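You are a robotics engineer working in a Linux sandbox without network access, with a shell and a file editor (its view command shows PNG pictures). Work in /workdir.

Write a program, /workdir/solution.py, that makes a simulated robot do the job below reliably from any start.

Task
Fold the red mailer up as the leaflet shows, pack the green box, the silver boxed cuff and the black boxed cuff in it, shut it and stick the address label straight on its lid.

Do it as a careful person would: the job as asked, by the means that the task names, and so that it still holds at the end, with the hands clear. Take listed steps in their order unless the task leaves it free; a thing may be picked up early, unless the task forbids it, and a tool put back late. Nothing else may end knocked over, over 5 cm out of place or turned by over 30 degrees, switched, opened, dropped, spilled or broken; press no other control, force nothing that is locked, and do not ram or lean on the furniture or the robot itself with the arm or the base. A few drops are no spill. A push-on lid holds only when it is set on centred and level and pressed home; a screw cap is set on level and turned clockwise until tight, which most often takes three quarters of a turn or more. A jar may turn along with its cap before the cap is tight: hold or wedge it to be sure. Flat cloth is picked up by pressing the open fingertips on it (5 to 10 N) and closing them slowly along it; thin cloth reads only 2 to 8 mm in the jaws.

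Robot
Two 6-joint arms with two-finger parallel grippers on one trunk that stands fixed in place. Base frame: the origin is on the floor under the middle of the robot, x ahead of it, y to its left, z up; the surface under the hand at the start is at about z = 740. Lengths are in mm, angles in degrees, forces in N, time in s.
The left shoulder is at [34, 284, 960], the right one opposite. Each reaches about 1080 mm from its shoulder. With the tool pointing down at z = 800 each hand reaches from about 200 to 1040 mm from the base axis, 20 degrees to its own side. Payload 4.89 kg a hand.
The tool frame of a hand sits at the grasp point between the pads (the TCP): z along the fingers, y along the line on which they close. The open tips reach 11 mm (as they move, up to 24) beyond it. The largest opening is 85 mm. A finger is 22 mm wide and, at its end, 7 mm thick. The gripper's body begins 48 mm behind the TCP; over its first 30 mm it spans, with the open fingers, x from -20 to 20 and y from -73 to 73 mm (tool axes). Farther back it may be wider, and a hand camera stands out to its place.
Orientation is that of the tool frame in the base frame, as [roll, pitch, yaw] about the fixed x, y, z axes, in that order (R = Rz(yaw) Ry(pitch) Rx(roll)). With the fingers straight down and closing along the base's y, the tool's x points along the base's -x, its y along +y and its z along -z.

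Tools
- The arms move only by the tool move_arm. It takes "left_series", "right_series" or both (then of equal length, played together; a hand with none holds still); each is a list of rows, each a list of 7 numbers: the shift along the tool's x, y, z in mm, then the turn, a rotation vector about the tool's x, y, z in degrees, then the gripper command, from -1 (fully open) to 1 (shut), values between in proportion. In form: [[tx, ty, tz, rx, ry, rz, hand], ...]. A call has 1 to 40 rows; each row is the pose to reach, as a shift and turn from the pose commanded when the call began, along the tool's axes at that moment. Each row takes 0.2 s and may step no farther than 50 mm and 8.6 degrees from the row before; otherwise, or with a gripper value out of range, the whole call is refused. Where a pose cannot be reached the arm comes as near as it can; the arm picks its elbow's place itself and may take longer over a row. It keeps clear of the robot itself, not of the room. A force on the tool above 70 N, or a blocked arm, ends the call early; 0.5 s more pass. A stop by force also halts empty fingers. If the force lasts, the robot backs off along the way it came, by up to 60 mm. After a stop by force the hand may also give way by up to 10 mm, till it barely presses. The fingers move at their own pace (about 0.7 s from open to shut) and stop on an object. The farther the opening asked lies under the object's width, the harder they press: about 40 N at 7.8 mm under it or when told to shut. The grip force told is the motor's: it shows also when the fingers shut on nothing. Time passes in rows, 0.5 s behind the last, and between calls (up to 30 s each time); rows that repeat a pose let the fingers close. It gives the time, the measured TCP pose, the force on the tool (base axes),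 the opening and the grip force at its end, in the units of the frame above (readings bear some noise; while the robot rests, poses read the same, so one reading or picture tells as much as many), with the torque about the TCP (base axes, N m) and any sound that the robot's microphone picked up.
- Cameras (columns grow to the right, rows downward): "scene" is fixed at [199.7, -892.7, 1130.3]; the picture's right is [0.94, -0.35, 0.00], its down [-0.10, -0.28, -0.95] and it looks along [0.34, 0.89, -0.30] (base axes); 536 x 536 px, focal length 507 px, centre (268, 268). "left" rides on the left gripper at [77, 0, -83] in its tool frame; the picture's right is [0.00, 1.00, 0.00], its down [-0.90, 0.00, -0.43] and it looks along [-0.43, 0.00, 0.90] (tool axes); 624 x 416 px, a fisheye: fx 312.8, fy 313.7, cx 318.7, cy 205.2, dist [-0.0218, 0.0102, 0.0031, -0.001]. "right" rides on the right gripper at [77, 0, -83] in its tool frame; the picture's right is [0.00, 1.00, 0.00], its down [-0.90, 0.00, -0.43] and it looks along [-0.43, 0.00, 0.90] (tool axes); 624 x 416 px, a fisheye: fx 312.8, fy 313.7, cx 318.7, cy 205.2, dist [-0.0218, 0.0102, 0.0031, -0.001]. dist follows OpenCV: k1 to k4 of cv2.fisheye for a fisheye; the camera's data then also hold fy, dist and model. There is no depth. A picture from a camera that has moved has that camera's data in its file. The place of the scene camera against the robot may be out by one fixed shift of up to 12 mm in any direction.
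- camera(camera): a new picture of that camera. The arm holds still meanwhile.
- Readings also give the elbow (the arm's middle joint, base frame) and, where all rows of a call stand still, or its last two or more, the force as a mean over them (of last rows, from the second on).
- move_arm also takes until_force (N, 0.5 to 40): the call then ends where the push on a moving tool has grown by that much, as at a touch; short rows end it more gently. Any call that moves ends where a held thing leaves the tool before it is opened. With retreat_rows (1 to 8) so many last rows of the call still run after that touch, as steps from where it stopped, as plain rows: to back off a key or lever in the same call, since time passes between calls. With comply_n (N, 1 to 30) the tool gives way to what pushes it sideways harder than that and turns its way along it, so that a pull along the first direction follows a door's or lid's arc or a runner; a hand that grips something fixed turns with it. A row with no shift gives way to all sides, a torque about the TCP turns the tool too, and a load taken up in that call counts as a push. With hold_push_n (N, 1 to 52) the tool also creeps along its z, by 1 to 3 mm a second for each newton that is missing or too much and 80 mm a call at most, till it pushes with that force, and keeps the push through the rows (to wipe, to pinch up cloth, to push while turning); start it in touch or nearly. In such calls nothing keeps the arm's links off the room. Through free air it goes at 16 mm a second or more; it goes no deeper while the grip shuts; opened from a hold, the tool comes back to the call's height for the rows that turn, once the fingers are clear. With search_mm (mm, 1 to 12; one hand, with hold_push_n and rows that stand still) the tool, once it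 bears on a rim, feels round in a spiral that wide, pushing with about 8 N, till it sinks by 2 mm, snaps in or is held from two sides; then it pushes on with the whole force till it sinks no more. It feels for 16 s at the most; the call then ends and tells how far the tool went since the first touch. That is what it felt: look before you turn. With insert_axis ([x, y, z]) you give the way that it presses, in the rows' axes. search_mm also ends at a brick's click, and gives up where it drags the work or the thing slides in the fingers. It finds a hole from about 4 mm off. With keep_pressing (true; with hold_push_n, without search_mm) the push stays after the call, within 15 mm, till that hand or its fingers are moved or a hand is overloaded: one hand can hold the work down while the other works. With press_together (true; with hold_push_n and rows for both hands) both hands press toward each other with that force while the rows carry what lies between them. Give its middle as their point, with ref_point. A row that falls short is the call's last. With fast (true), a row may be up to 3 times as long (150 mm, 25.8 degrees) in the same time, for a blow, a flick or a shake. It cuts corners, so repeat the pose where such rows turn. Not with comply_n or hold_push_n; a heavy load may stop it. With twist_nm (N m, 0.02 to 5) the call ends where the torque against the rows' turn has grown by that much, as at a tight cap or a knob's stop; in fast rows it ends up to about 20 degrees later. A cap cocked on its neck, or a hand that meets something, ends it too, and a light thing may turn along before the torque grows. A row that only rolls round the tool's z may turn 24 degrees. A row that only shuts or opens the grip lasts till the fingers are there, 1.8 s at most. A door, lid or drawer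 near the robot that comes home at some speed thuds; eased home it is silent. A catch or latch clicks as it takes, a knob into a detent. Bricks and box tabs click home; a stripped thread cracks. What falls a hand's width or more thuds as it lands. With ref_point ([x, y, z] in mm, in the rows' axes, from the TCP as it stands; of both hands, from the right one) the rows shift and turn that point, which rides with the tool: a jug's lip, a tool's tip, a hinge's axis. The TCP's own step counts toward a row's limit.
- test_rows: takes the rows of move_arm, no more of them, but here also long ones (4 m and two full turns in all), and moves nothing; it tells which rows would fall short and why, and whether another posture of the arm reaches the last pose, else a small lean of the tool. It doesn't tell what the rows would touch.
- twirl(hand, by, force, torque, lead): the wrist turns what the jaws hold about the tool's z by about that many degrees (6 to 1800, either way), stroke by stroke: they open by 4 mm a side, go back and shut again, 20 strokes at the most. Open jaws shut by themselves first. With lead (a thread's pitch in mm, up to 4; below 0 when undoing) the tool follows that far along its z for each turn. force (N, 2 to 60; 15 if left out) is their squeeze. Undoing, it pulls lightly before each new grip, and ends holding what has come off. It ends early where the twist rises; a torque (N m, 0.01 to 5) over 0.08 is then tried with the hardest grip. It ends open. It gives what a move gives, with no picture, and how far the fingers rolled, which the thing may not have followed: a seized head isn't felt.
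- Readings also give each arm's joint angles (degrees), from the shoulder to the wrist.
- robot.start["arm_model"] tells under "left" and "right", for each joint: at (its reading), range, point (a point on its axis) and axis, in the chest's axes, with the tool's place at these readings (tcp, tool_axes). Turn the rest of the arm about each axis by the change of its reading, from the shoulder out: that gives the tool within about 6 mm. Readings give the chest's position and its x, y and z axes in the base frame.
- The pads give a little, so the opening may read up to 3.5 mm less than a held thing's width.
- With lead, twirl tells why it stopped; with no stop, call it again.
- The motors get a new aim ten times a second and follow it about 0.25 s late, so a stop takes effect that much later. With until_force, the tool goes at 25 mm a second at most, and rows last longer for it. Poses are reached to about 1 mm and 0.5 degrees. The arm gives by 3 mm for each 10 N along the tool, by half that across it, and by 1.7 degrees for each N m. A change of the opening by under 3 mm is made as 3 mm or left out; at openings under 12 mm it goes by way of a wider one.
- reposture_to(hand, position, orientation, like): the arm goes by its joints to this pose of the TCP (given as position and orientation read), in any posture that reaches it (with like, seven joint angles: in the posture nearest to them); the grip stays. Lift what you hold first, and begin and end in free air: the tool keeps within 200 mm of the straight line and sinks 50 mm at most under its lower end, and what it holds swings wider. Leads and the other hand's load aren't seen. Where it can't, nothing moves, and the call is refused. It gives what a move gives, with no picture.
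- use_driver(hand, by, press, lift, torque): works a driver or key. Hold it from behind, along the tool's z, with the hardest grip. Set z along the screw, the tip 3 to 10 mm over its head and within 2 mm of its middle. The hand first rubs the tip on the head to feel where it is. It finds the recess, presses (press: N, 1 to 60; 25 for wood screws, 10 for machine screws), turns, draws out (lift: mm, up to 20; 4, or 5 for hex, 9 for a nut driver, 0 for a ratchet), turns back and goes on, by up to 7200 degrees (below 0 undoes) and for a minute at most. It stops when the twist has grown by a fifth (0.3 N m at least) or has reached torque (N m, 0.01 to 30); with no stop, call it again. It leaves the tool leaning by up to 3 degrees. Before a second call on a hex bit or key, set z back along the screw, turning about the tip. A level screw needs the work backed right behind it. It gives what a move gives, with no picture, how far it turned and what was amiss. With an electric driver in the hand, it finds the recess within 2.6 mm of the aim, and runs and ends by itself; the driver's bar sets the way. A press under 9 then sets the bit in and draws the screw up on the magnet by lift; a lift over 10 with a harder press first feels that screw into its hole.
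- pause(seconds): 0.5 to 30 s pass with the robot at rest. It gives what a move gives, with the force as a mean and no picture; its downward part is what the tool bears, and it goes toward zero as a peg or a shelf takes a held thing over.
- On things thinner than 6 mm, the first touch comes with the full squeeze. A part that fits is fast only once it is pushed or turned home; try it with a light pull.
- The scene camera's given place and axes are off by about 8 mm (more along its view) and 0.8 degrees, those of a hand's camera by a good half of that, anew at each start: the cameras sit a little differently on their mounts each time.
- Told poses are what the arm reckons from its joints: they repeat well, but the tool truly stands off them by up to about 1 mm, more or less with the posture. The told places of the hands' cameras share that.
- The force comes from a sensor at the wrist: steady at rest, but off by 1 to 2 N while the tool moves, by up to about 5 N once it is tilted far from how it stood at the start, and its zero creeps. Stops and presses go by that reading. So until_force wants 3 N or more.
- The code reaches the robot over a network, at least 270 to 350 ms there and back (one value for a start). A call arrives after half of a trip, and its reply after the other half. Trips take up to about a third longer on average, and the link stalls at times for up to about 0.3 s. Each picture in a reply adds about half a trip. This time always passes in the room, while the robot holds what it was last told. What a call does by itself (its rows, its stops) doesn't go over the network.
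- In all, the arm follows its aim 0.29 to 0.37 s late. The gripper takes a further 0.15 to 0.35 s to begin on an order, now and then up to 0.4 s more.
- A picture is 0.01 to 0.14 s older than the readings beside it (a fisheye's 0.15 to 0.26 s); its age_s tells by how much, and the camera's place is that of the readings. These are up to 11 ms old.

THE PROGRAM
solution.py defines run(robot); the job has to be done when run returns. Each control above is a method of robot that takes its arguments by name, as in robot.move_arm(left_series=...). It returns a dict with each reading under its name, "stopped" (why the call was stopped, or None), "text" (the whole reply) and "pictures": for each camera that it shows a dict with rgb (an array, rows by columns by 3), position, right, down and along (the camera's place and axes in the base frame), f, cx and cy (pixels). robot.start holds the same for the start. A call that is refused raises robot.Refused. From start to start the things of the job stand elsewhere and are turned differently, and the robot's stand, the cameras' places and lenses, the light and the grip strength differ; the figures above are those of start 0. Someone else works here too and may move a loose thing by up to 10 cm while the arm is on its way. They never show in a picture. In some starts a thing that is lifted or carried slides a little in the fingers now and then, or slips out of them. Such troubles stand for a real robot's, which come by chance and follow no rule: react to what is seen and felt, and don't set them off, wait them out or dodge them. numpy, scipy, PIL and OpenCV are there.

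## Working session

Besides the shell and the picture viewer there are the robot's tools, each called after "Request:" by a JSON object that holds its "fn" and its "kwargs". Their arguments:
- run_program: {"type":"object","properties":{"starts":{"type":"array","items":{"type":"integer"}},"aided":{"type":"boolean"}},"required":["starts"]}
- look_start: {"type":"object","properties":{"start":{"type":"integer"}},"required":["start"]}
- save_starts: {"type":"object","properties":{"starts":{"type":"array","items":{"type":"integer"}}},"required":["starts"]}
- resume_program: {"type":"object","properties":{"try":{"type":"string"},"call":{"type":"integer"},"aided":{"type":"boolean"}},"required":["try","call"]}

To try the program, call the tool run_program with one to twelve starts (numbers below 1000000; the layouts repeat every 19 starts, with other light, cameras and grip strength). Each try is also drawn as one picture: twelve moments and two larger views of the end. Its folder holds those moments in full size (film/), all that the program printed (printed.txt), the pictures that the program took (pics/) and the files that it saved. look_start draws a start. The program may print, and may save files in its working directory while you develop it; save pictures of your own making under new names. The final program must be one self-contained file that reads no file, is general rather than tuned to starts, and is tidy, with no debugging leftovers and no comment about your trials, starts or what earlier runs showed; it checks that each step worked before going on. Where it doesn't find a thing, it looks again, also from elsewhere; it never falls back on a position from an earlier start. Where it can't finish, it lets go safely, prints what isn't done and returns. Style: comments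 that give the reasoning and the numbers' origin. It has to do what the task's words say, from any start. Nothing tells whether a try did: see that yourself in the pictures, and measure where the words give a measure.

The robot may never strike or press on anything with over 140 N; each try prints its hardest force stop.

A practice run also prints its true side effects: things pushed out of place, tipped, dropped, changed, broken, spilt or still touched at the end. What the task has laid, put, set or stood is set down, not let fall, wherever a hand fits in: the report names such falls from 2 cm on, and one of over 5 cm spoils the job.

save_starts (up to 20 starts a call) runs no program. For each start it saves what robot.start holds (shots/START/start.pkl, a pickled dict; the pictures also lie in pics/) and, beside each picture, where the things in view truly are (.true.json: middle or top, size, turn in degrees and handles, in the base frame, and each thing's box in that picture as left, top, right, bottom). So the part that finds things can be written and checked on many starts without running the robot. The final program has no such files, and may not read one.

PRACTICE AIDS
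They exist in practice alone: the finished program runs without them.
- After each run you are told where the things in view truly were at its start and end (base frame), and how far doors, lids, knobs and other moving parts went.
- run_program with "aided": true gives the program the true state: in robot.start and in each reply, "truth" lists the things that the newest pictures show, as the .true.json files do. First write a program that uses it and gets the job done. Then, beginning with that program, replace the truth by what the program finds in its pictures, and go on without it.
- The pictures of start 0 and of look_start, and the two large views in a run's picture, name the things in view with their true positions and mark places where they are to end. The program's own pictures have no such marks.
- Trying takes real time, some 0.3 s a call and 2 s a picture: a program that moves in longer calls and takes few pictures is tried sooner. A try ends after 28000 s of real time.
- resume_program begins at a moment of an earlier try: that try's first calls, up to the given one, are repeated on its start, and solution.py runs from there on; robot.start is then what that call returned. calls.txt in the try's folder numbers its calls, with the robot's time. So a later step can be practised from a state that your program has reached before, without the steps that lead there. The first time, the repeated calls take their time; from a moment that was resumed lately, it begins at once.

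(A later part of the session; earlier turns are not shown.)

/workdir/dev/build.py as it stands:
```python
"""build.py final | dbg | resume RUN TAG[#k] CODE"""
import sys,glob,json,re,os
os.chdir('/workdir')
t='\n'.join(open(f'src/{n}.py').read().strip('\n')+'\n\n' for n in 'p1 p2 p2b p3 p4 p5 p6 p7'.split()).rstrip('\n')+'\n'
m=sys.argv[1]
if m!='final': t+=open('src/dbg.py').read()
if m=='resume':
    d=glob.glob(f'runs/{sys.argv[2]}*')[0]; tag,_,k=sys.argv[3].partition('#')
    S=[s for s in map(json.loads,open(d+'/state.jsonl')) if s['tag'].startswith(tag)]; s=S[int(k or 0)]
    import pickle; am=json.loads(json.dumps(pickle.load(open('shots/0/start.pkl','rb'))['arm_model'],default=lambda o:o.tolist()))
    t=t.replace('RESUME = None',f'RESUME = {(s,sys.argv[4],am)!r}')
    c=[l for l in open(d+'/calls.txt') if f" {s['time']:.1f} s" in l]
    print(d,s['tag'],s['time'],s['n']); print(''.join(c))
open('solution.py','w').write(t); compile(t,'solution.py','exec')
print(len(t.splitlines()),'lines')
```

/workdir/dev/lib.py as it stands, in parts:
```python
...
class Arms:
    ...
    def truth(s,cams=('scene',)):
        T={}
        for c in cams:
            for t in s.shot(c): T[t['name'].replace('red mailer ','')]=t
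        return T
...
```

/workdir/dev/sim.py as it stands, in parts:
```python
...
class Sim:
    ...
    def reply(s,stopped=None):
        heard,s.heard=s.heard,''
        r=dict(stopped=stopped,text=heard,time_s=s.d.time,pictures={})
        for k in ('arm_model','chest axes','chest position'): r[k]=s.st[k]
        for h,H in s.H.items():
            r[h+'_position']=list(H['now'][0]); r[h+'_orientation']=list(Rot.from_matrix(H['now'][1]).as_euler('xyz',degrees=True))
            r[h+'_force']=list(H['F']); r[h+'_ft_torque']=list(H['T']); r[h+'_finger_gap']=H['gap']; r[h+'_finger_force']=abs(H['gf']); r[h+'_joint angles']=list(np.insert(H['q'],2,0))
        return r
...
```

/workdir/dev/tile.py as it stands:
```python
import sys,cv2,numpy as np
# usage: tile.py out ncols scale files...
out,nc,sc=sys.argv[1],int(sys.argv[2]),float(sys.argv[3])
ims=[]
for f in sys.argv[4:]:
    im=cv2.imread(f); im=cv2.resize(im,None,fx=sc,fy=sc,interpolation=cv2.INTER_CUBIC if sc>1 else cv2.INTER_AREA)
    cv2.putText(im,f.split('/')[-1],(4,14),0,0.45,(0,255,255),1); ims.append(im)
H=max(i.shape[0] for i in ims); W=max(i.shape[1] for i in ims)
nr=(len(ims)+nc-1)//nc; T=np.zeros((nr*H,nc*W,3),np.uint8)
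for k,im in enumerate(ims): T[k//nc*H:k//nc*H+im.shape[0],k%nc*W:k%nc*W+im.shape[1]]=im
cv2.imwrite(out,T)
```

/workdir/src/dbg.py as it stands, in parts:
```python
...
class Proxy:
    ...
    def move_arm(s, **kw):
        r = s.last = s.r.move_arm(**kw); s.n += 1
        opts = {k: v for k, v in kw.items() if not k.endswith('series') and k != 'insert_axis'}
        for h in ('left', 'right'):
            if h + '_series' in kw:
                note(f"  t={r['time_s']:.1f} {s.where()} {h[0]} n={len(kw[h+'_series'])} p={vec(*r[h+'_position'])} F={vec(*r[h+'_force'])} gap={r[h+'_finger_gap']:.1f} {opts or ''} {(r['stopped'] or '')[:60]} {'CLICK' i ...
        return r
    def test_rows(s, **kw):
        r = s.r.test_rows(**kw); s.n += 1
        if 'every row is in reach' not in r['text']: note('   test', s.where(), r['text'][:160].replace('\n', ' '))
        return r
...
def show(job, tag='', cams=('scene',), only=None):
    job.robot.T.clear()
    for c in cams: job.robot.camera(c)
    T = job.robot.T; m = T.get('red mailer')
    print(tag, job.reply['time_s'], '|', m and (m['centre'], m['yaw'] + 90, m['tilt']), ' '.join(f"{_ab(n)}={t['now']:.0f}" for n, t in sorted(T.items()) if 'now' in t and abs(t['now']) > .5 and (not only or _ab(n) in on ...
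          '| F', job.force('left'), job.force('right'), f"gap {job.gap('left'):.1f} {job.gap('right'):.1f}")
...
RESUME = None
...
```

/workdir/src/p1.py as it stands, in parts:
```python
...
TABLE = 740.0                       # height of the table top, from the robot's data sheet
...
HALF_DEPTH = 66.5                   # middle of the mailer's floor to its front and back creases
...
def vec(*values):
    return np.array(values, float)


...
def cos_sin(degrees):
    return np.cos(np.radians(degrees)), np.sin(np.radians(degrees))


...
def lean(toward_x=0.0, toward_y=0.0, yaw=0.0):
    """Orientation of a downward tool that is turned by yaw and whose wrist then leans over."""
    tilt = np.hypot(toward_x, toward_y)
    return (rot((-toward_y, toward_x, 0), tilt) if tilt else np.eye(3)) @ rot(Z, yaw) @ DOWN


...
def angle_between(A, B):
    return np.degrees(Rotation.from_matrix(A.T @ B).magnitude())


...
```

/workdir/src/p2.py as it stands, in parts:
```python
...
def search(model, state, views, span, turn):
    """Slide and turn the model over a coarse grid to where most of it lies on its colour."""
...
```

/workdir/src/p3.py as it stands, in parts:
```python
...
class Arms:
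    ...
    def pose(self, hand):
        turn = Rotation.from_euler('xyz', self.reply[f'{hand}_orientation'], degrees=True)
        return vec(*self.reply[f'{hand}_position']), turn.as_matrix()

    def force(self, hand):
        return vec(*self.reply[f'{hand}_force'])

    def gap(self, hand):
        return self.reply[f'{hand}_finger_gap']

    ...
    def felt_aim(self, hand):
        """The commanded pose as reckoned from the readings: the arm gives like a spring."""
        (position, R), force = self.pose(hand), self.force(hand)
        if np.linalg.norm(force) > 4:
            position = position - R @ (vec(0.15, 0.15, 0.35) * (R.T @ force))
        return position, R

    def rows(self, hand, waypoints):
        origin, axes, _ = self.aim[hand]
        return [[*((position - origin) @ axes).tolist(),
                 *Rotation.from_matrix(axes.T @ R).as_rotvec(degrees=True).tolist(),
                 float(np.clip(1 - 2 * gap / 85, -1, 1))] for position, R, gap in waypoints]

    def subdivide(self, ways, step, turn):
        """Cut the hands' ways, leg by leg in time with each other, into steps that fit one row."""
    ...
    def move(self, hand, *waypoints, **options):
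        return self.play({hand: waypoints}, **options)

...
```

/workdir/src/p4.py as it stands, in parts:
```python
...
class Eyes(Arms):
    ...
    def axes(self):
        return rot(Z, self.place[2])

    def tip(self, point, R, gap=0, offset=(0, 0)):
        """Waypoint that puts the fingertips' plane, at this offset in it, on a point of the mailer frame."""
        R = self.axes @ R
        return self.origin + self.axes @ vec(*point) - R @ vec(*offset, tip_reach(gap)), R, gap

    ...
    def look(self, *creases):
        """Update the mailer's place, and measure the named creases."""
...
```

```bash
cd /workdir; for s in 3 8 15 10; do echo "# $s"; awk '/== raise_front/{c++} c==1' runs/089_start$s/log.txt | grep -A9 "raise_front/pinch" | cut -c1-190 | head -8; done; echo; awk '/== pack/{f=1} f' runs/089_start16/log.txt | grep -v "^   test" | cut -c1-200 | tail -42
```

```text
# 3
  t=249.3 fold_tray/raise_front/pinch l n=2 p=[381.6 -52.2 780.5] F=[ 5.2 -0.6 -0.5] gap=3.1    
  t=256.5 fold_tray/raise_front l n=31 p=[411.3 -18.9 789.3] F=[5.  1.3 1.9] gap=3.1    
  t=259.1 fold_tray/raise_front l n=4 p=[388.3  33.7 828.7] F=[ 3.6 -1.7 -0.5] gap=50.0    
  t=268.1 fold_tray/raise_front l n=40 p=[ 431.5 -107.   815.4] F=[-0.2 -0.8  0.6] gap=0.0    
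  t=269.7 fold_tray/raise_front l n=3 p=[ 443.2 -105.9  809.6] F=[1.4 0.7 0.5] gap=0.0  stopped in row 3 (right hand): the force on the tool passed   
!! raise_front(): stopped in row 3 (right hand): the force on the tool passed its limit at 70 N (the readings are from after the stop); the commanded pose is now the measured one
  t=271.5 fold_tray/withdraw l n=4 p=[404.3 -98.8 853. ] F=[ 4.   0.8 -1.5] gap=0.0    
  t=273.9 fold_tray/withdraw/rise l n=6 p=[ 404.5  -97.9 1065.2] F=[ 3.9  0.6 -0.8] gap=0.0    
# 8
  t=250.3 fold_tray/raise_front/pinch l n=2 p=[381.6 -53.4 780.1] F=[ 0.7 -0.8 -0.3] gap=3.3    
  t=257.4 fold_tray/raise_front l n=31 p=[411.8 -20.8 788.6] F=[ 2.   1.  -2.2] gap=3.3    
  t=259.7 fold_tray/raise_front l n=4 p=[389.6  32.  828.4] F=[-0.3 -3.  -0.5] gap=50.1    
  t=268.6 fold_tray/raise_front l n=40 p=[ 430.8 -108.4  815.7] F=[-4.1 -0.5  2.6] gap=0.0    
  t=270.2 fold_tray/raise_front l n=3 p=[ 443.6 -107.8  810.5] F=[-2.8  0.9  1.5] gap=0.0  stopped in row 3 (right hand): the force on the tool passed   
!! raise_front(): stopped in row 3 (right hand): the force on the tool passed its limit at 70 N (the readings are from after the stop); the commanded pose is now the measured one
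  t=272.0 fold_tray/withdraw l n=4 p=[404.1 -99.8 854.2] F=[-1.1 -0.2 -1.2] gap=0.0    
  t=274.1 fold_tray/withdraw/rise l n=6 p=[ 404.3 -100.3 1065. ] F=[-0.7  0.1 -1.2] gap=0.0    
# 15
  t=258.4 fold_tray/raise_front/pinch l n=2 p=[382.4 -55.6 779.9] F=[ 1.3 -1.5  0.1] gap=2.8    
  t=265.7 fold_tray/raise_front l n=31 p=[412.  -22.4 788.2] F=[ 3.7  2.6 -2.2] gap=2.8    
  t=268.7 fold_tray/raise_front l n=4 p=[389.4  31.1 828. ] F=[0.5 3.8 1. ] gap=50.4    
  t=277.7 fold_tray/raise_front l n=40 p=[ 433.1 -108.9  815.1] F=[-2.8  0.3  2.2] gap=0.0    
  t=279.3 fold_tray/raise_front l n=3 p=[ 444.7 -107.6  811.7] F=[-1.5  1.9  2.5] gap=0.0  stopped in row 3 (right hand): the force on the tool passed   
!! raise_front(): stopped in row 3 (right hand): the force on the tool passed its limit at 70 N (the readings are from after the stop); the commanded pose is now the measured one
  t=281.1 fold_tray/withdraw l n=4 p=[ 404.5 -100.4  855.4] F=[0.7 1.6 0. ] gap=0.0    
  t=283.3 fold_tray/withdraw/rise l n=6 p=[ 404.7 -100.6 1063.8] F=[0.3 2.1 0.6] gap=0.0    
# 10
  t=255.1 fold_tray/raise_front/pinch l n=2 p=[380.2 -54.  780.5] F=[-0.3 -2.8  0.7] gap=2.9    
  t=262.5 fold_tray/raise_front l n=31 p=[410.3 -20.6 788.9] F=[2.5 0.  2.4] gap=3.3    
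  t=265.1 fold_tray/raise_front l n=4 p=[387.6  31.9 828.6] F=[0.9 0.3 0.1] gap=50.4    
  t=274.1 fold_tray/raise_front l n=40 p=[ 431.1 -108.3  814.5] F=[-2.  -1.1  1.4] gap=0.0    
  t=275.7 fold_tray/raise_front l n=3 p=[ 446.5 -106.6  808.6] F=[-1.5 -1.6  1.6] gap=0.0    
  t=280.2 fold_tray/raise_front l n=17 p=[ 471.6 -103.7  787. ] F=[-4.4  0.1 11.3] gap=0.0    
  t=282.8 fold_tray/raise_front/press l n=8 p=[ 473.6 -103.8  781.5] F=[-7.9  4.1 34. ] gap=0.0 {'hold_push_n': 35}   
  t=286.4 fold_tray/raise_front l n=8 p=[ 371.5 -108.6  853.9] F=[ 0.6 -0.5 -1.2] gap=0.0    

  t=687.5 pack/put_in/bring/grasp/approach l n=2 p=[540.1 393.5 799. ] F=[ 0.  -0.3  0.6] gap=64.0    
  t=689.8 pack/put_in/bring/grasp l n=1 p=[540.1 393.1 766. ] F=[-0.2  0.   0.6] gap=64.0 {'until_force': 4}   
  t=692.7 pack/put_in/bring/grasp l n=2 p=[540.1 393.1 766.1] F=[ 0.2 -0.1  0.8] gap=39.3    
  t=694.3 pack/put_in/bring/carry l n=3 p=[540.  392.9 780.7] F=[ 0.1 -0.5 -0.4] gap=39.3    
  t=698.3 pack/put_in/bring/carry l n=15 p=[474.3  81.8 781.5] F=[0.4 0.  0.2] gap=39.3    
LOOK t=698.3 place=[ 493.8 -166.4    2.4] err=[0.8 1.6 0.4] tilt=0 agree=0.85 seen:  | true: lfe=90 liw=86 low=90 lwt=94 l=-12 riw=86 row=90 rwt=93 tf=2
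  t=703.9 pack/put_in/bring/carry l n=15 p=[ 506.3 -166.   865.2] F=[-0.1 -0.1 -0.4] gap=39.3    
  t=708.9 pack/put_in/bring/lower/carry l n=3 p=[ 507.  -166.3  771.6] F=[ 0.5 -0.5  1.3] gap=39.3 {'until_force': 4} stopped in row 3 (left hand): the force on the tool changed   
  t=710.6 pack/put_in/bring l n=2 p=[ 506.9 -166.3  771.6] F=[ 0.1 -0.3  0.4] gap=52.0    
  t=712.4 pack/put_in/bring/rise l n=4 p=[ 506.3 -166.4  915. ] F=[ 0.3 -0.1 -0.2] gap=52.0    
FIND t=712.4 green box [ 504.8 -166.     2.8] shine=0.50 -> green box err=[-0.2  1. ] 0.8
LOOK t=712.4 place=[ 493.8 -166.6    2.4] err=[0.8 1.4 0.4] tilt=0 agree=0.84 seen:  | true: bw=91 fw=89 liw=86 lwt=94 l=-12 riw=86 rwt=93 tf=2
  t=715.8 pack/put_in/rise l n=1 p=[ 506.  -166.3  939.5] F=[ 0.3 -0.4  0. ] gap=52.0    
  t=718.0 pack/put_in l n=6 p=[462.8  62.  951.1] F=[ 0.  -0.5  0.6] gap=85.3    
== put_in silver boxed cuff 11 54 t=718.0 call=407
== bring silver boxed cuff t=718.0 call=407
  t=722.2 pack/put_in/bring/grasp r n=10 p=[ 689.3 -627.3  932.5] F=[ 1.  -0.5  0.1] gap=82.4    
FIND t=722.2 silver boxed cuff [ 690.8 -627.3    0. ] shine=0.87 -> boxed cuff err=[0.8 1.7] 0.0
  t=725.7 pack/put_in/bring/grasp/approach r n=5 p=[ 688.5 -626.8  841.8] F=[ 0.8 -0.3  1.1] gap=82.4    
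FIND t=725.7 silver boxed cuff [ 690.8 -626.8    0. ] shine=0.83 -> boxed cuff err=[0.8 2.2] 0.0
  t=727.9 pack/put_in/bring/grasp/approach r n=2 p=[ 691.4 -627.1  842.9] F=[ 0.1 -0.2 -0.3] gap=82.4    
  t=730.6 pack/put_in/bring/grasp r n=2 p=[ 691.5 -627.5  799.9] F=[ 0.4 -0.8  0.8] gap=82.4 {'until_force': 4}   
  t=732.6 pack/put_in/bring/grasp r n=2 p=[ 691.4 -627.5  800.1] F=[ 0.1 -0.4  0.9] gap=58.0    
  t=735.0 pack/put_in/bring/carry r n=3 p=[ 691.2 -627.1  814.7] F=[0.9 0.1 0.3] gap=58.0    
  t=738.8 pack/put_in/bring/carry r n=14 p=[ 494.8 -416.9  814.8] F=[ 1.2 -0.4 -0.2] gap=58.0    
LOOK t=738.8 place=[ 493.5 -167.     2.3] err=[0.5 1.  0.3] tilt=0 agree=0.80 seen:  | true: fw=89 lbe=90 lfe=90 liw=86 low=90 lwt=94 l=-12 rfe=90 riw=86 row=90 rwt=93
  t=744.8 pack/put_in/bring/carry r n=17 p=[ 504.  -113.2  898. ] F=[ 0.6  0.  -1.3] gap=58.0    
  t=749.1 pack/put_in/bring/lower/carry r n=3 p=[ 504.9 -112.4  822.7] F=[ 1.6 -0.6  0.8] gap=58.0 {'until_force': 4} stopped in row 3 (right hand): the force on the tool changed  
  t=753.3 pack/put_in/bring/carry r n=16 p=[ 493.  -417.3  897.4] F=[ 0.5 -0.1 -1.1] gap=58.0    
  t=756.8 pack/put_in/bring/lower/carry r n=3 p=[ 494.2 -417.3  841.2] F=[ 0.3 -1.1 -0.1] gap=58.0 {'until_force': 4} stopped in row 2 (right hand): the force on the tool changed  
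  t=758.6 pack/put_in/bring r n=2 p=[ 494.3 -417.3  841.2] F=[ 0.6 -0.9  0.5] gap=70.5    
  t=760.0 pack/put_in/bring/rise r n=2 p=[ 494.  -417.1  914.6] F=[ 0.9 -0.4  0.2] gap=70.5    
FIND t=760.0 silver boxed cuff [ 495.3 -414.     3. ] shine=0.86 -> boxed cuff err=[1.3 1. ] 0.0
!! look(): the mailer does not look as it should
!! put_in(<<run_path>.Thing object at 0x7fef760942d0>, 11, 54): the mailer does not look as it should
!! pack(): the mailer does not look as it should
  t=764.9 withdraw l n=2 p=[461.6  62.  951.1] F=[ 0.5 -0.4 -0.2] gap=85.3    
  t=766.7 withdraw l n=4 p=[ 461.4   61.8 1011. ] F=[-0.4 -0.2 -0.4] gap=85.3    
  t=768.0 withdraw/rise l n=2 p=[ 461.   62. 1065.] F=[ 0.  -0.3 -0.2] gap=85.3    
  t=769.4 withdraw r n=2 p=[ 494.  -417.1  914.9] F=[ 1.  -0.7  0.2] gap=85.3    
  t=771.2 withdraw r n=4 p=[ 493.2 -416.7  974.7] F=[ 1.  -0.4 -0.4] gap=85.3    
  t=772.8 withdraw/rise r n=3 p=[ 493.4 -416.8 1064.8] F=[ 0.2 -0.4 -0.2] gap=85.3    
```

```bash
cd /workdir; python - <<'E'
import json
for l in open('runs/089_start16/truth.jsonl'):
    d=json.loads(l)
    if d['time_s']>720:
        print(d['time_s'],d['cam'],d['right_position'],[(t['name'],t.get('centre'),t.get('yaw'),t.get('tilt')) for t in d['truth'] if t['name'] in('boxed cuff','green box','red mailer')])
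E
ls runs/089_start16/pics | tail -24 | grep png; awk '$2>730' runs/089_start16/calls.txt | head -30 | tr '\n' ';'
```

```text
722.2 right [689.3, -627.3, 932.5] [('red mailer', [493.0, -168.0, 741.0], -88.0, 0), ('green box', [505.0, -167.0, 754.0], 2.0, 0), ('boxed cuff', [690.0, -629.0, 774.0], 180.0, 0), ('boxed cuff', [540.0, -630.0, 774.0], 0.0, 0)]
725.7 right [688.5, -626.8, 841.8] [('red mailer', [493.0, -168.0, 741.0], -88.0, 0), ('green box', [505.0, -167.0, 754.0], 2.0, 0), ('boxed cuff', [690.0, -629.0, 774.0], 180.0, 0), ('boxed cuff', [540.0, -630.0, 774.0], 0.0, 0)]
738.8 scene [494.8, -416.9, 814.8] [('red mailer', [493.0, -168.0, 741.0], -88.0, 0), ('green box', [505.0, -167.0, 754.0], 2.0, 0), ('boxed cuff', [493.0, -417.0, 774.0], -178.0, 0), ('boxed cuff', [540.0, -630.0, 774.0], 0.0, 0)]
738.8 left [494.8, -416.9, 814.8] [('red mailer', [493.0, -168.0, 741.0], -88.0, 0), ('green box', [505.0, -167.0, 754.0], 2.0, 0), ('boxed cuff', [493.0, -417.0, 774.0], -178.0, 0), ('boxed cuff', [540.0, -630.0, 774.0], 0.0, 0)]
738.8 right [494.8, -416.9, 814.8] [('red mailer', [493.0, -168.0, 741.0], -88.0, 0), ('green box', [505.0, -167.0, 754.0], 2.0, 0), ('boxed cuff', [493.0, -417.0, 774.0], -178.0, 0), ('boxed cuff', [540.0, -630.0, 774.0], 0.0, 0)]
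760.0 right [494.0, -417.1, 914.6] [('red mailer', [492.0, -341.0, 741.0], -87.0, 0), ('green box', [504.0, -336.0, 754.0], 3.0, 0), ('boxed cuff', [494.0, -415.0, 777.0], -177.0, 0), ('boxed cuff', [540.0, -630.0, 774.0], 0.0, 0)]
760.0 scene [494.0, -417.1, 914.6] [('red mailer', [492.0, -341.0, 741.0], -87.0, 0), ('green box', [504.0, -336.0, 754.0], 3.0, 0), ('boxed cuff', [494.0, -415.0, 777.0], -177.0, 0), ('boxed cuff', [540.0, -630.0, 774.0], 0.0, 0)]
760.0 left [494.0, -417.1, 914.6] [('red mailer', [492.0, -341.0, 741.0], -87.0, 0), ('green box', [504.0, -336.0, 754.0], 3.0, 0), ('boxed cuff', [494.0, -415.0, 777.0], -177.0, 0), ('boxed cuff', [540.0, -630.0, 774.0], 0.0, 0)]
760.0 right [494.0, -417.1, 914.6] [('red mailer', [492.0, -341.0, 741.0], -87.0, 0), ('green box', [504.0, -336.0, 754.0], 3.0, 0), ('boxed cuff', [494.0, -415.0, 777.0], -177.0, 0), ('boxed cuff', [540.0, -630.0, 774.0], 0.0, 0)]
436_scene.png
437_left.png
438_right.png
443_right.png
446_right.png
452_scene.png
453_left.png
454_right.png
461_right.png
462_scene.png
463_left.png
464_right.png
415 730.6 s move_arm;416 732.6 s move_arm;417 735.0 s move_arm;418 738.8 s move_arm;419 739.1 s camera;420 739.5 s camera;421 740.0 s camera;422 744.8 s move_arm;423 749.1 s move_arm;424 753.3 s move_arm;425 756.8 s move_arm;426 758.6 s move_arm;427 760.0 s move_arm;428 760.2 s camera;429 761.3 s camera;430 761.8 s camera;431 762.2 s camera;432 764.9 s move_arm;433 766.7 s move_arm;434 768.0 s move_arm;435 769.4 s move_arm;436 771.2 s move_arm;437 772.8 s move_arm;
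```

```bash
cd /workdir; python - <<'E'
import glob,re
for d in sorted(glob.glob('runs/07[27]_*')+glob.glob('runs/089_*')):
    out=[];z=None
    for l in open(d+'/log.txt'):
        m=re.search(r'p=\[(.*?)\]',l)
        if '/grasp ' in l and 'until' not in l: z=float(m[1].split()[2]); g=re.search(r'gap=(\S+)',l)[1]
        if 'carry' in l and 'until_force' in l: out.append(f"{float(m[1].split()[2])-z:.0f}({g})")
        if '!!' in l and 'slip' in l: out.append('SLIP')
    print(d[5:],' '.join(out), [l.strip() for l in open(d+'/printed.txt') if 'slip' in l])
E
awk '/== raise_back/{c++} c==1' runs/089_start12/log.txt | cut -c1-210 | tail -22; grep -n "def search" -A32 src/p2.py
```

```text
072_start0 0(58.1) 0(58.3) 3(39.2) 3(58.1) 3(58.1) []
072_start14 -0(58.1) -0(58.1) 2(39.3) 9(58.1) 3(58.1) []
072_start9 15(58.1) -0(58.1) 2(39.6) 3(58.1) 3(58.1) []
077_start1 -0(57.9) 0(57.9) 3(39.3) 3(57.9) 3(57.9) []
077_start2 0(58.0) 0(58.0) 2(39.2) 6(58.0) 3(58.4) []
077_start3 -0(58.1) 0(58.1) []
077_start4 0(58.0) -0(58.0) 3(39.2) 3(58.0) 3(58.3) []
077_start5 0(58.0) -0(58.0) 3(38.8) 3(58.0) 4(58.0) []
077_start6 15(58.4) -0(58.4) []
077_start7 0(57.9) -0(57.9) 3(39.2) 3(57.9) 18(57.9) []
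077_start8 -0(57.9) 16(57.9) []
089_start10 -0(58.1) 0(58.1) 3(39.6) 3(58.1) 3(58.1) []
089_start11 -0(58.0) 0(58.0) 3(39.2) 3(58.4) 3(58.0) []
089_start12 0(58.4) -0(58.0) 3(39.2) 3(58.0) 3(58.0) []
089_start13 0(58.1) 0(58.1) 3(39.1) 3(58.1) 3(58.1) []
089_start15 0(58.0) -0(58.0) 3(39.2) 3(58.0) 3(58.0) []
089_start16 0(58.0) -0(58.0) 6(39.3) 23(58.0) 41(58.0) []
089_start17 0(58.1) -0(58.1) 3(39.2) 3(58.3) 3(58.1) []
089_start18 0(58.0) 0(58.0) 3(39.1) 3(58.0) 3(58.0) []
089_start3 -0(58.1) 0(58.1) 3(39.2) 3(58.1) 3(58.1) []
089_start4 -0(58.0) -0(58.3) 3(39.2) 3(58.0) 3(58.0) []
089_start6 -0(58.0) 0(58.0) 3(39.2) 3(58.0) 3(58.0) []
089_start8 15(57.9) -0(57.9) []
  t=154.3 fold_tray/raise_back/hold l n=8 p=[417.4  88.1 821.2] F=[ 0.3 -0.7 -1.9] gap=0.0    
  t=155.7 fold_tray/raise_back/hold l n=2 p=[417.9  88.1 779.8] F=[ 0.7 -0.1 -0.9] gap=0.0    
  t=157.4 fold_tray/raise_back/hold l n=1 p=[417.7  87.9 769.3] F=[-0.2 -0.6 -1.1] gap=0.0 {'until_force': 5} stopped in row 1 (left hand): the force on the tool changed   
  t=159.6 fold_tray/raise_back/hold/press l n=6 p=[417.5  88.  768.7] F=[-4.4  3.6 28.7] gap=0.0 {'hold_push_n': 30, 'keep_pressing': True}   
LOOK t=159.6 place=[476.   83.8  21.4] err=[ 1.   0.8 -0.6] tilt=0 agree=0.72 seen:  | true: rlw=18
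  t=164.3 fold_tray/raise_back r n=10 p=[716.1  58.2 780.4] F=[ 3.8 -3.5  1.6] gap=50.4    
  t=166.6 fold_tray/raise_back/pinch r n=2 p=[713.3  60.9 779. ] F=[-0.7  2.1  0.5] gap=3.2    
  t=168.0 fold_tray/raise_back/rise l n=2 p=[417.7  87.6 797.4] F=[ 0.5  0.  -2.3] gap=0.0    
  t=170.0 fold_tray/raise_back l n=5 p=[413.3 188.2 964.5] F=[ 0.   0.1 -0.7] gap=0.0    
LOOK t=170.0 place=[478.3  85.   21.4] err=[ 0.3  0.  -0.6] tilt=0 agree=0.65 seen:  | true: rlw=76
  t=176.9 fold_tray/raise_back/slide r n=18 p=[ 676.1 -259.4  770.5] F=[ 1.4 -2.3  3.9] gap=4.0  stopped in row 18 (right hand): the held thing left the tool  
  t=178.9 fold_tray/raise_back/slide r n=5 p=[ 674.4 -282.2  779.9] F=[1.6 0.5 0. ] gap=3.2    
!! look(): the mailer does not look as it should
!! raise_back(): the mailer does not look as it should
  t=183.2 fold_tray/withdraw l n=5 p=[ 413.3  188.4 1023.8] F=[ 0.8  1.  -1.4] gap=0.0    
  t=184.5 fold_tray/withdraw/rise l n=2 p=[ 413.2  188.4 1065. ] F=[ 0.5  0.1 -0.6] gap=0.0    
  t=186.5 fold_tray/withdraw r n=2 p=[ 675.2 -282.1  780.3] F=[ 1.2 -0.4 -1.5] gap=23.2    
  t=188.2 fold_tray/withdraw r n=4 p=[ 709.4 -288.5  828.4] F=[ 1.  -0.9 -2. ] gap=22.8    
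  t=190.4 fold_tray/withdraw/rise r n=6 p=[ 708.6 -288.1 1065.2] F=[ 1.2 -0.8 -2.2] gap=22.8    
  t=193.4 fold_tray/inspect/hover l n=10 p=[441.8  -0.2 964.3] F=[ 0.6 -0.2  0. ] gap=0.0    
  t=193.4 fold_tray/inspect/hover r n=10 p=[ 442.4 -349.5  964.5] F=[ 0.1  0.3 -0.1] gap=0.0    
LOOK t=193.4 place=[ 466.4 -169.7    6.4] err=[0.4 0.3 0.4] tilt=0 agree=0.82 seen: b=0 l=0 rw=47 | true: lfe=1 l=-4 rlw=80 tf=7
323:def search(model, state, views, span, turn):
324-    """Slide and turn the model over a coarse grid to where most of it lies on its colour."""
325-    steps = np.arange(-span, span + 1, span / 12)
326-    shifts = np.stack(np.meshgrid(steps, steps, 0), -1).reshape(-1, 1, 3)
327-    best = -np.inf, state
328-    # Other colours count against a place; a gripper, which may hide the thing, counts for nothing.
329-    votes = [np.where(model.colour(v.rgb) > 0, 1, np.where(black(v.rgb) > 0, 0, -1)).astype(np.float32)
330-             for v in views]
331-    for yaw in state[2] + np.arange(-turn, turn + 1, 5):
332-        turned = np.r_[state[:2], yaw, state[3:]]
333-        points = shifts + np.vstack([p.within @ R.T + offset
334-                                     for p, (R, offset) in zip(model.prisms, model.places(turned))])
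335-        score = sum(v.sample(v.project(points), vote).sum(1) for v, vote in zip(views, votes))
336-        if score.max() > best[0]:
337-            turned[:2] += shifts[score.argmax(), 0, :2]
338-            best = score.max(), turned
339-    return best[1]
340-
341-
```

```bash
cd /workdir; python - <<'E'
import json
k=1
for i,l in enumerate(open('runs/089_start12/truth.jsonl')):
    d=json.loads(l)
    if 169<d['time_s']<195 and d['cam']=='scene':
        print(i,d['time_s'],d['cam'],d['right_position'],d['right_orientation'],d['right_joint angles'],[(t['name'][-14:],t.get('centre'),t.get('yaw'),t.get('tilt'),t.get('now')) for t in d['truth'] if t['name'] in('mailer leaflet','red mailer','red mailer right lid wing','red mailer lid','red mailer tuck flap','red mailer back wall')])
E
awk '$2>169 && $2<196' runs/089_start12/calls.txt | tr '\n' ';'; ls runs/089_start12/pics | grep png | sed -n 28,52p | tr '\n' ' '
```

```text
37 170.0 scene [715.0, 59.3, 779.1] [165.0, -27.1, -151.8] [22.9, 83.9, 0.0, 1.9, 57.5, 77.4, -4.8] [('red mailer', [478.0, 85.0, 742.0], -68.0, 0, None), ('right lid wing', [714.0, 61.0, 771.0], None, None, 76.4), ('red mailer lid', [673.0, 162.0, 741.0], None, None, -0.0), ('iler tuck flap', [767.0, 199.0, 742.0], None, None, 0.1), ('iler back wall', [576.0, 124.0, 742.0], None, None, -0.0)]
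40 178.9 scene [674.4, -282.2, 779.9] [169.2, -34.2, -174.0] [-2.1, 50.4, 0.0, 69.8, 84.9, 83.8, -6.7] [('red mailer', [458.0, -180.0, 765.0], -89.0, 2, None), ('right lid wing', [674.0, -283.0, 779.0], None, None, 79.9), ('red mailer lid', [668.0, -176.0, 750.0], None, None, -3.8), ('iler tuck flap', [768.0, -174.0, 742.0], None, None, 7.1), ('iler back wall', [564.0, -178.0, 760.0], None, None, -1.0)]
43 193.4 scene [442.4, -349.5, 964.5] [-179.9, 0.1, 179.7] [-9.7, -12.0, 0.0, 127.6, 115.7, 90.1, -9.3] [('red mailer', [466.0, -170.0, 742.0], -84.0, 0, None), ('iler back wall', [572.0, -158.0, 742.0], None, None, -0.0)]
104 170.0 s move_arm;105 170.3 s camera;106 170.8 s camera;107 171.3 s camera;108 176.9 s move_arm;109 178.9 s move_arm;110 179.2 s camera;111 179.7 s camera;112 180.2 s camera;113 183.2 s move_arm;114 184.5 s move_arm;115 186.5 s move_arm;116 188.2 s move_arm;117 190.4 s move_arm;118 193.4 s move_arm;119 193.7 s camera;120 194.2 s camera;121 194.8 s camera;084_right.png 088_scene.png 089_left.png 090_right.png 093_scene.png 094_left.png 095_right.png 100_scene.png 101_left.png 102_right.png 120_scene.png 121_left.png 122_right.png 128_scene.png 129_left.png 130_right.png 133_scene.png 134_left.png 135_right.png 143_scene.png 144_left.png 145_right.png 149_scene.png 150_left.png 151_right.png 
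```

```bash
cd /workdir; P=runs/089_start12/pics; python dev/tile.py /tmp/a.png 3 0.7 $P/120_scene.png $P/121_left.png $P/122_right.png $P/128_scene.png $P/129_left.png $P/130_right.png; for d in runs/089_start*; do grep -h "raise_back/slide" $d/log.txt | head -2| cut -c1-150; done
```

```text
  t=150.9 fold_tray/raise_back/slide r n=12 p=[ 574.2 -285.8  782. ] F=[0.5 3.5 8.9] gap=3.3    
  t=147.2 fold_tray/raise_back/slide r n=7 p=[ 636.7 -284.9  783. ] F=[ 0.5  3.3 10. ] gap=3.2    
  t=176.9 fold_tray/raise_back/slide r n=18 p=[ 676.1 -259.4  770.5] F=[ 1.4 -2.3  3.9] gap=4.0  stopped in row 18 (right hand): the held thing left t
  t=178.9 fold_tray/raise_back/slide r n=5 p=[ 674.4 -282.2  779.9] F=[1.6 0.5 0. ] gap=3.2    
  t=163.1 fold_tray/raise_back/slide r n=12 p=[ 664.6 -284.   781.1] F=[0.2 5.3 8. ] gap=2.9    
  t=157.9 fold_tray/raise_back/slide r n=12 p=[ 625.4 -282.8  781.1] F=[-0.1  2.4  4.5] gap=2.8    
  t=157.2 fold_tray/raise_back/slide r n=12 p=[ 718.4 -285.1  781.2] F=[0.5 4.2 6.9] gap=2.9    
  t=163.9 fold_tray/raise_back/slide r n=19 p=[ 635.5 -284.6  782.5] F=[0.4 1.6 1.8] gap=2.7    
  t=156.0 fold_tray/raise_back/slide r n=7 p=[ 559.9 -285.6  782. ] F=[1.  4.  8.9] gap=3.1    
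  t=148.2 fold_tray/raise_back/slide r n=10 p=[ 636.5 -284.5  782.3] F=[0.2 1.3 8.5] gap=3.1    
  t=150.3 fold_tray/raise_back/slide r n=12 p=[ 633.6 -282.7  781.2] F=[-1.5  1.3  8.4] gap=2.9    
  t=196.5 fold_tray/raise_back/slide r n=9 p=[ 555.3 -284.2  781.7] F=[-0.7  2.2  4.6] gap=2.8    
  t=150.6 fold_tray/raise_back/slide r n=10 p=[ 595.7 -285.8  782. ] F=[-0.5  2.6  5.2] gap=2.7    
```

View /tmp/a.png

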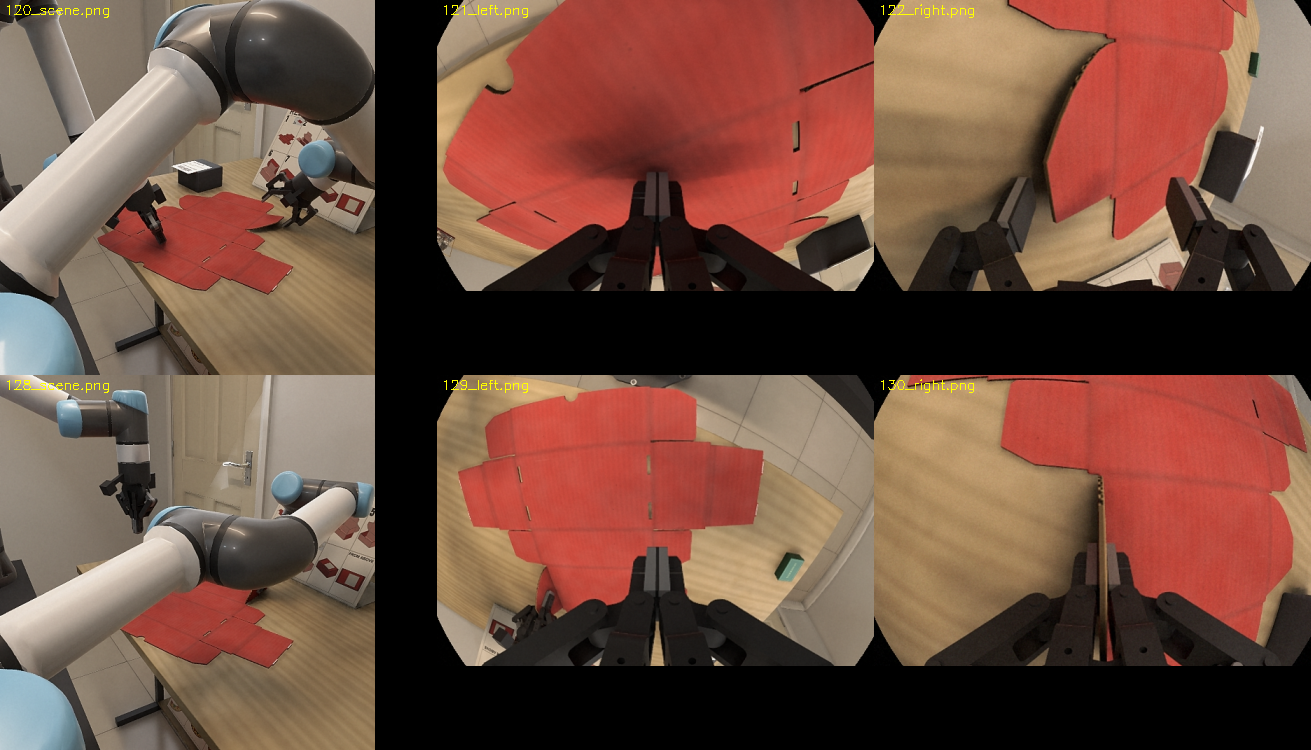

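```bash
cd /workdir; cat > /tmp/c.py <<'E'
job.place=vec(478.3,85.,21.4)
hand='right'
job.aim[hand]=(*job.felt_aim(hand),0)
position, R, _ = job.aim[hand]
back = job.axes.T
goal=(vec(463.3, -175, TABLE) + back @ (position - job.origin), back @ R, None)
steps=job.subdivide({hand:[goal]},20,3)[hand]
print(len(steps), job.robot.test_rows(right_series=job.rows(hand,steps))['text'][:300])
for k in range(0,len(steps),3):
    job.move(hand,*steps[k:k+3])
    print(k,job.pose(hand)[0]-steps[k:k+3][-1][0],angle_between(job.pose(hand)[1],steps[k:k+3][-1][1]),job.force(hand),job.reply['right_joint angles'],job.gap(hand))
show(job)
E
python dev/build.py resume 089_start12 'raise_back' "$(cat /tmp/c.py)"
```

```text
runs/089_start12 raise_back  121.9 72
69 121.9 s move_arm

1769 lines
```

Request:
{"fn": "resume_program", "kwargs": {"try": "089_start12", "call": 107, "aided": true}}

```text
start 12: the program ran to its end; ended at 182 s after 8 calls; force stops 0; side effects: po mailer right dust is still touched; picture: runs/092_start12/film.png
truly, at the start (base frame, mm): red mailer middle [475.0, 83.0, 741.0], turned -69.0 degrees; green box middle [483.0, 493.0, 751.0], turned -173.0 degrees; red mailer inside top [478.0, 84.0, 743.0], turned -69.0 degrees; boxed cuff middle [719.0, -143.0, 774.0], turned -84.0 degrees; boxed cuff middle [551.0, -240.0, 774.0], turned 25.0 degrees; address label middle [689.0, 390.0, 815.0], turned -84.0 degrees; label feeder middle [721.0, 394.0, 777.0], turned -84.0 degrees; red mailer left lid wing middle [622.0, 283.0, 741.0], turned to 0.0 degrees (shut 90.0, open 0.0); red mailer left back ear middle [521.0, 251.0, 741.0], turned to 0.0 degrees (shut 90.0, open 0.0); red mailer right outer wall middle [531.0, -60.0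, 741.0], turned to -0.0 degrees (shut 90.0, open 0.0); red mailer right wall top middle [546.0, -100.0, 741.0], turned to 0.0 degrees (shut 90.0, open 0.0); red mailer right inner wall middle [562.0, -139.0, 741.0], turned to 0.0 degrees (shut 90.0, open 0.0); red mailer right back ear middle [624.0, -9.0, 741.0], turned to 0.0 degrees (shut 90.0, open 0.0); red mailer right front ear middle [429.0, -86.0, 741.0], turned to -0.0 degrees (shut 90.0, open 0.0); red mailer lid middle [671.0, 160.0, 741.0], turned to -0.0 degrees (shut 90.0, open 0.0); red mailer tuck flap middle [764.0, 197.0, 741.0], turned to -0.0 degrees (shut 90.0, open 0.0)
truly, at the end (base frame, mm): red mailer middle [463.0, -174.0, 742.0], turned -90.0 degrees; green box middle [483.0, 493.0, 751.0], turned -173.0 degrees; red mailer inside top [467.0, -174.0, 743.0], turned -90.0 degrees; boxed cuff middle [689.0, -630.0, 774.0], turned 0.0 degrees; boxed cuff middle [541.0, -630.0, 774.0], turned 0.0 degrees; address label middle [689.0, 390.0, 815.0], turned -84.0 degrees; red mailer right lid wing middle [673.0, -284.0, 771.0], turned to 76.3 degrees (shut 90.0, open 0.0); red mailer right back ear middle [567.0, -315.0, 742.0], turned to 0.0 degrees (shut 90.0, open 0.0); red mailer lid middle [674.0, -175.0, 742.0], turned to 0.2 degrees (shut 90.0, open 0.0); red mailer tuck flap middle [774.0, -176.0, 742.0], turned to 0.1 degrees (shut 90.0, open 0.0); red mailer back wall middle [569.0, -174.0, 741.0], turned to 0.0 degrees (shut 90.0, open 0.0); red mailer right outer wall middle [462.0, -327.0, 742.0], turned to -0.0 degrees (shut 90.0, open 0.0); red mailer right wall top middle [462.0, -370.0, 742.0], turned to 0.0 degrees (shut 90.0, open 0.0); red mailer left lid wing middle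 [675.0, -43.0, 742.0], turned to 0.0 degrees (shut 90.0, open 0.0); red mailer right inner wall middle [462.0, -412.0, 742.0], turned to 0.0 degrees (shut 90.0, open 0.0); red mailer left inner wall middle [465.0, 64.0, 742.0], turned to 0.0 degrees (shut 90.0, open 0.0)
truly, parts that move: red mailer left lid wing turns from 90 (shut) to 0 (open) degrees: 0 at the start, 0 to 0 on the way, 0 at the end; red mailer left back ear turns from 90 (shut) to 0 (open) degrees: 0 at the start, 0 to 0 on the way, 0 at the end; red mailer right outer wall turns from 90 (shut) to 0 (open) degrees: -0 at the start, -0 to -0 on the way, -0 at the end; red mailer right wall top turns from 90 (shut) to 0 (open) degrees: 0 at the start, 0 to 0 on the way, 0 at the end; red mailer right inner wall turns from 90 (shut) to 0 (open) degrees: 0 at the start, 0 to 0 on the way, 0 at the end; red mailer right back ear turns from 90 (shut) to 0 (open) degrees: 0 at the start, 0 to 0 on the way, 0 at the end; red mailer right front ear turns from 90 (shut) to 0 (open) degrees: -0 at the start, -0 to -0 on the way, 0 at the end; red mailer lid turns from 90 (shut) to 0 (open) degrees: -0 at the start, -0 to 0.3 on the way, 0.2 at the end
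18 every row is in reach
0 [-0.5  0.  -0.4] 0.4984354939784988 [1.7 1.3 1.8] [19.0, 67.5, 0.0, 35.6, 74.6, 77.1, -4.9] 2.8
3 [-1.1 -0.5 -0.2] 0.33977673674382175 [ 0.8 -0.4 -1.1] [15.0, 60.5, 0.0, 49.7, 81.7, 77.5, -5.3] 2.8
6 [-1.  -0.7 -0.3] 0.3978879933717053 [ 0.7 -0.1 -1.3] [10.6, 55.6, 0.0, 59.4, 86.1, 78.0, -6.1] 2.8
9 [-0.9  0.   0. ] 0.3892052790510385 [ 0.5 -0.3 -1.5] [6.0, 51.5, 0.0, 67.4, 90.2, 78.4, -6.9] 3.2
12 [-1.6 -0.5 -0.3] 0.37820651391563587 [ 0.7 -0.2 -1.1] [1.1, 48.6, 0.0, 73.1, 92.4, 79.1, -8.2] 2.8
15 [-1.2 -0.8  0.1] 0.17826439819521572 [ 0.9  0.6 -1.2] [-4.0, 46.1, 0.0, 77.8, 94.6, 79.9, -9.9] 2.8
 181.4 | ([463.0, -174.0, 742.0], 0.0, 0) rlw=76 | F [ 0.   0.5 -0.9] [ 0.9  0.6 -1.2] gap 0.0 2.8
end 181.4 calls 8
```

```bash
cd /workdir; awk '$2>258 && $2<272' runs/089_start8/calls.txt | tr '\n' ';'; cat > /tmp/c.py <<'E'
print(job.reply['text'])
r=job.robot.move_arm(left_series=[[0,0,0,0,0,0,1]]); job.reply=r
print(r['time_s'],r['right_force'],r['right_position'],r['right_ft_torque'],r['right_finger_gap'],r['stopped'])
show(job,'',('scene','left','right'))
st=RESUME[0]
def push(wall, radius=62):
    c, s = cos_sin(wall)
    R = lean(-np.interp(wall, (120, 170), (42, 25)), np.interp(wall, (90, 150), (0, 15)), -90)
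    return job.tip((-HALF_DEPTH - radius * c - 1.5 * s, 60, 1.5 + radius * s - 1.5 * c), R, 0, (0, 7))
job.look()
for w in range(112,132,2):
    try: job.move('left',push(w))
    except Trouble as e: print(e)
    r=job.reply; print(w,r['time_s'],r['left_position'],r['left_force'],r['right_force'],r['right_position'],r['right_ft_torque'],r['right_finger_gap'])
show(job,'',('scene','left','right'))
E
python dev/build.py resume 089_start8 'raise_front' "$(cat /tmp/c.py)"
```

```text
168 259.7 s move_arm;169 268.6 s move_arm;170 270.2 s move_arm;runs/089_start8 raise_front  205.4 134
131 205.4 s move_arm

1769 lines
```

Request:
{"fn": "resume_program", "kwargs": {"try": "089_start8", "call": 169, "aided": true}}

```text
start 8: the program ran to its end; ended at 286 s after 20 calls; force stops 0; side effects: po mailer is still touched; po mailer front is still touched; picture: runs/093_start8/film.png
truly, at the start (base frame, mm): red mailer middle [398.0, 69.0, 741.0], turned -110.0 degrees; green box middle [373.0, 382.0, 751.0], turned 106.0 degrees; red mailer inside top [401.0, 67.0, 743.0], turned -110.0 degrees; boxed cuff middle [654.0, -167.0, 774.0], turned -14.0 degrees; boxed cuff middle [561.0, -337.0, 774.0], turned 150.0 degrees; address label middle [583.0, 359.0, 815.0], turned -103.0 degrees; label feeder middle [616.0, 352.0, 777.0], turned -103.0 degrees; red mailer left inner wall middle [478.0, 293.0, 741.0], turned to 0.0 degrees (shut 90.0, open 0.0); red mailer right lid wing middle [551.0, -127.0, 741.0], turned to 0.0 degrees (shut 90.0, open 0.0); red mailer left wall top middle [464.0, 253.0, 741.0], turned to 0.0 degrees (shut 90.0, open 0.0); red mailer left back ear middle [544.0, 165.0, 741.0], turned to 0.0 degrees (shut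 90.0, open 0.0); red mailer left outer wall middle [449.0, 213.0, 741.0], turned to -0.0 degrees (shut 90.0, open 0.0); red mailer tuck flap middle [690.0, -37.0, 741.0], turned to -0.0 degrees (shut 90.0, open 0.0); red mailer lid middle [596.0, -3.0, 741.0], turned to -0.0 degrees (shut 90.0, open 0.0); red mailer right back ear middle [448.0, -99.0, 741.0], turned to 0.0 degrees (shut 90.0, open 0.0); red mailer left lid wing middle [640.0, 121.0, 741.0], turned to 0.0 degrees (shut 90.0, open 0.0)
truly, at the end (base frame, mm): red mailer middle [501.0, -170.0, 741.0], turned -91.0 degrees; green box middle [373.0, 382.0, 751.0], turned 106.0 degrees; boxed cuff middle [692.0, -630.0, 774.0], turned 0.0 degrees; boxed cuff middle [536.0, -630.0, 774.0], turned 180.0 degrees; address label middle [583.0, 359.0, 815.0], turned -103.0 degrees; red mailer back wall middle [574.0, -171.0, 781.0], turned to 80.8 degrees (shut 90.0, open 0.0); red mailer front wall middle [459.0, -170.0, 772.0], turned to 128.0 degrees (shut 90.0, open 0.0); red mailer left front ear middle [460.0, -30.0, 771.0], turned to 0.6 degrees (shut 90.0, open 0.0); red mailer right back ear middle [588.0, -307.0, 777.0], turned to -30.8 degrees (shut 90.0, open 0.0); red mailer right outer wall middle [499.0, -323.0, 742.0], turned to 0.0 degrees (shut 90.0, open 0.0); red mailer left outer wall middle [503.0, -17.0, 741.0], turned to -0.0 degrees (shut 90.0, open 0.0); red mailer right front ear middle [457.0, -310.0, 772.0], turned to 0.0 degrees (shut 90.0, open 0.0); red mailer lid middle [619.0, -172.0, 871.0], turned to -27.9 degrees (shut 90.0, open 0.0); red mailer left wall top middle [503.0, 25.0, 742.0], turned to 0.1 degrees (shut 90.0, open 0.0); red mailer right wall top middle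 [499.0, -366.0, 742.0], turned to -0.0 degrees (shut 90.0, open 0.0); red mailer left back ear middle [590.0, -35.0, 777.0], turned to -30.4 degrees (shut 90.0, open 0.0)
truly, parts that move: red mailer left inner wall turns from 90 (shut) to 0 (open) degrees: 0 at the start, 0 to 0 on the way, 0 at the end; red mailer right lid wing turns from 90 (shut) to 0 (open) degrees: 0 at the start, -11 to 79.4 on the way, 3.8 at the end; red mailer left wall top turns from 90 (shut) to 0 (open) degrees: 0 at the start, 0 to 0.1 on the way, 0.1 at the end; red mailer left back ear turns from 90 (shut) to 0 (open) degrees: 0 at the start, -38.6 to 0 on the way, -30.4 at the end; red mailer left outer wall turns from 90 (shut) to 0 (open) degrees: -0 at the start, -0 to -0 on the way, -0 at the end; red mailer tuck flap turns from 90 (shut) to 0 (open) degrees: -0 at the start, -0 to -0 on the way, 0 at the end; red mailer lid turns from 90 (shut) to 0 (open) degrees: -0 at the start, -59 to -0 on the way, -27.9 at the end; red mailer right back ear turns from 90 (shut) to 0 (open) degrees: 0 at the start, -78 to 0 on the way, -30.8 at the end
time_s: 268.6
left_position: [430.9, -108.8, 815.6]
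left_orientation: [137.5, 4.8, 87.9]
left_force: [-4.1, -0.5, 2.6]
left_ft_torque: [-0.03, -0.17, -0.05]
left_finger_gap: 0.0
left_finger_force: 16.4
left_joint angles: [53.5, 39.4, 0.0, 113.5, 185.5, 119.3, -45.4]
left_elbow: [215.0, 199.1, 1288.1]
right_position: [533.2, -218.9, 767.1]
right_orientation: [174.0, 7.9, 179.2]
right_force: [-4.3, -0.8, 35.1]
right_still pressing with: 35
right_ft_torque: [0.07, 0.41, 0.02]
right_finger_gap: 0.0
right_finger_force: 10.6
right_joint angles: [5.4, 25.7, 0.0, 128.3, 162.5, 84.9, 6.1]
right_elbow: [243.1, -396.0, 1343.1]
left joints allow a turn about the tool's z of: [130.0, -220.0]
chest position: [-0.7, 0.2, 960.2]
chest axes: [[1.0, 0.0, 0.0008], [0.0, 1.0, -0.0002], [-0.0008, 0.0002, 1.0]]
269.7 [-4.4, -0.9, 34.8] [533.2, -218.9, 767.1] [0.07, 0.36, 0.02] 0.0 None
 269.7 | ([501.0, -170.0, 741.0], -1.0, 0) bw=81 fw=106 lfe=4 l=-28 rbe=-31 rlw=4 | F [-3.9 -0.5  2.1] [-4.4 -0.9 34.8] gap 0.0 0.0
112 274.7 [433.3, -107.1, 813.0] [-3.4, -1.5, 0.7] [-3.9, -0.9, 34.2] [533.3, -218.9, 767.1] [0.07, 0.36, 0.02] 0.0
114 275.9 [435.1, -106.3, 812.5] [-3.7, -0.6, 1.8] [-4.0, -0.7, 34.6] [533.3, -218.9, 767.1] [0.06, 0.33, 0.02] 0.0
116 276.9 [436.8, -106.3, 811.5] [-4.2, -1.4, 2.4] [-4.1, -0.7, 34.6] [533.3, -218.8, 767.1] [0.07, 0.36, 0.02] 0.0
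118 278.0 [439.0, -105.8, 810.4] [-4.1, -1.5, 1.7] [-3.6, -0.8, 34.4] [533.3, -218.8, 767.1] [0.1, 0.35, 0.03] 0.0
120 279.1 [441.2, -105.5, 809.2] [-3.6, -0.1, 1.6] [-4.3, -1.0, 35.1] [533.3, -218.8, 767.1] [0.11, 0.36, 0.02] 0.0
122 280.2 [443.2, -105.7, 808.4] [-3.6, 0.4, 1.6] [-4.3, -1.1, 35.1] [533.3, -218.8, 767.1] [0.06, 0.36, 0.02] 0.0
124 281.4 [445.5, -105.4, 807.3] [-3.1, 0.1, 1.3] [-4.0, -1.3, 35.0] [533.3, -218.8, 767.1] [0.11, 0.37, 0.04] 0.0
126 282.4 [447.7, -105.2, 806.2] [-2.7, -1.2, 1.7] [-4.0, -0.6, 35.0] [533.4, -218.8, 767.1] [0.08, 0.37, 0.03] 0.0
128 283.6 [450.0, -104.8, 805.4] [-3.5, 1.1, 1.8] [-3.9, -0.3, 34.7] [533.4, -218.8, 767.1] [0.06, 0.32, 0.02] 0.0
130 284.6 [451.2, -104.6, 804.6] [-3.2, 0.7, 2.4] [-4.2, -1.1, 34.8] [533.4, -218.8, 767.1] [0.08, 0.33, 0.02] 0.0
 284.6 | ([501.0, -170.0, 741.0], -1.0, 0) bw=81 fw=128 lbe=-30 lfe=1 l=-28 rbe=-31 | F [-3.2  0.7  2.4] [-4.2 -1.1 34.8] gap 0.0 0.0
end 284.6 calls 20
```

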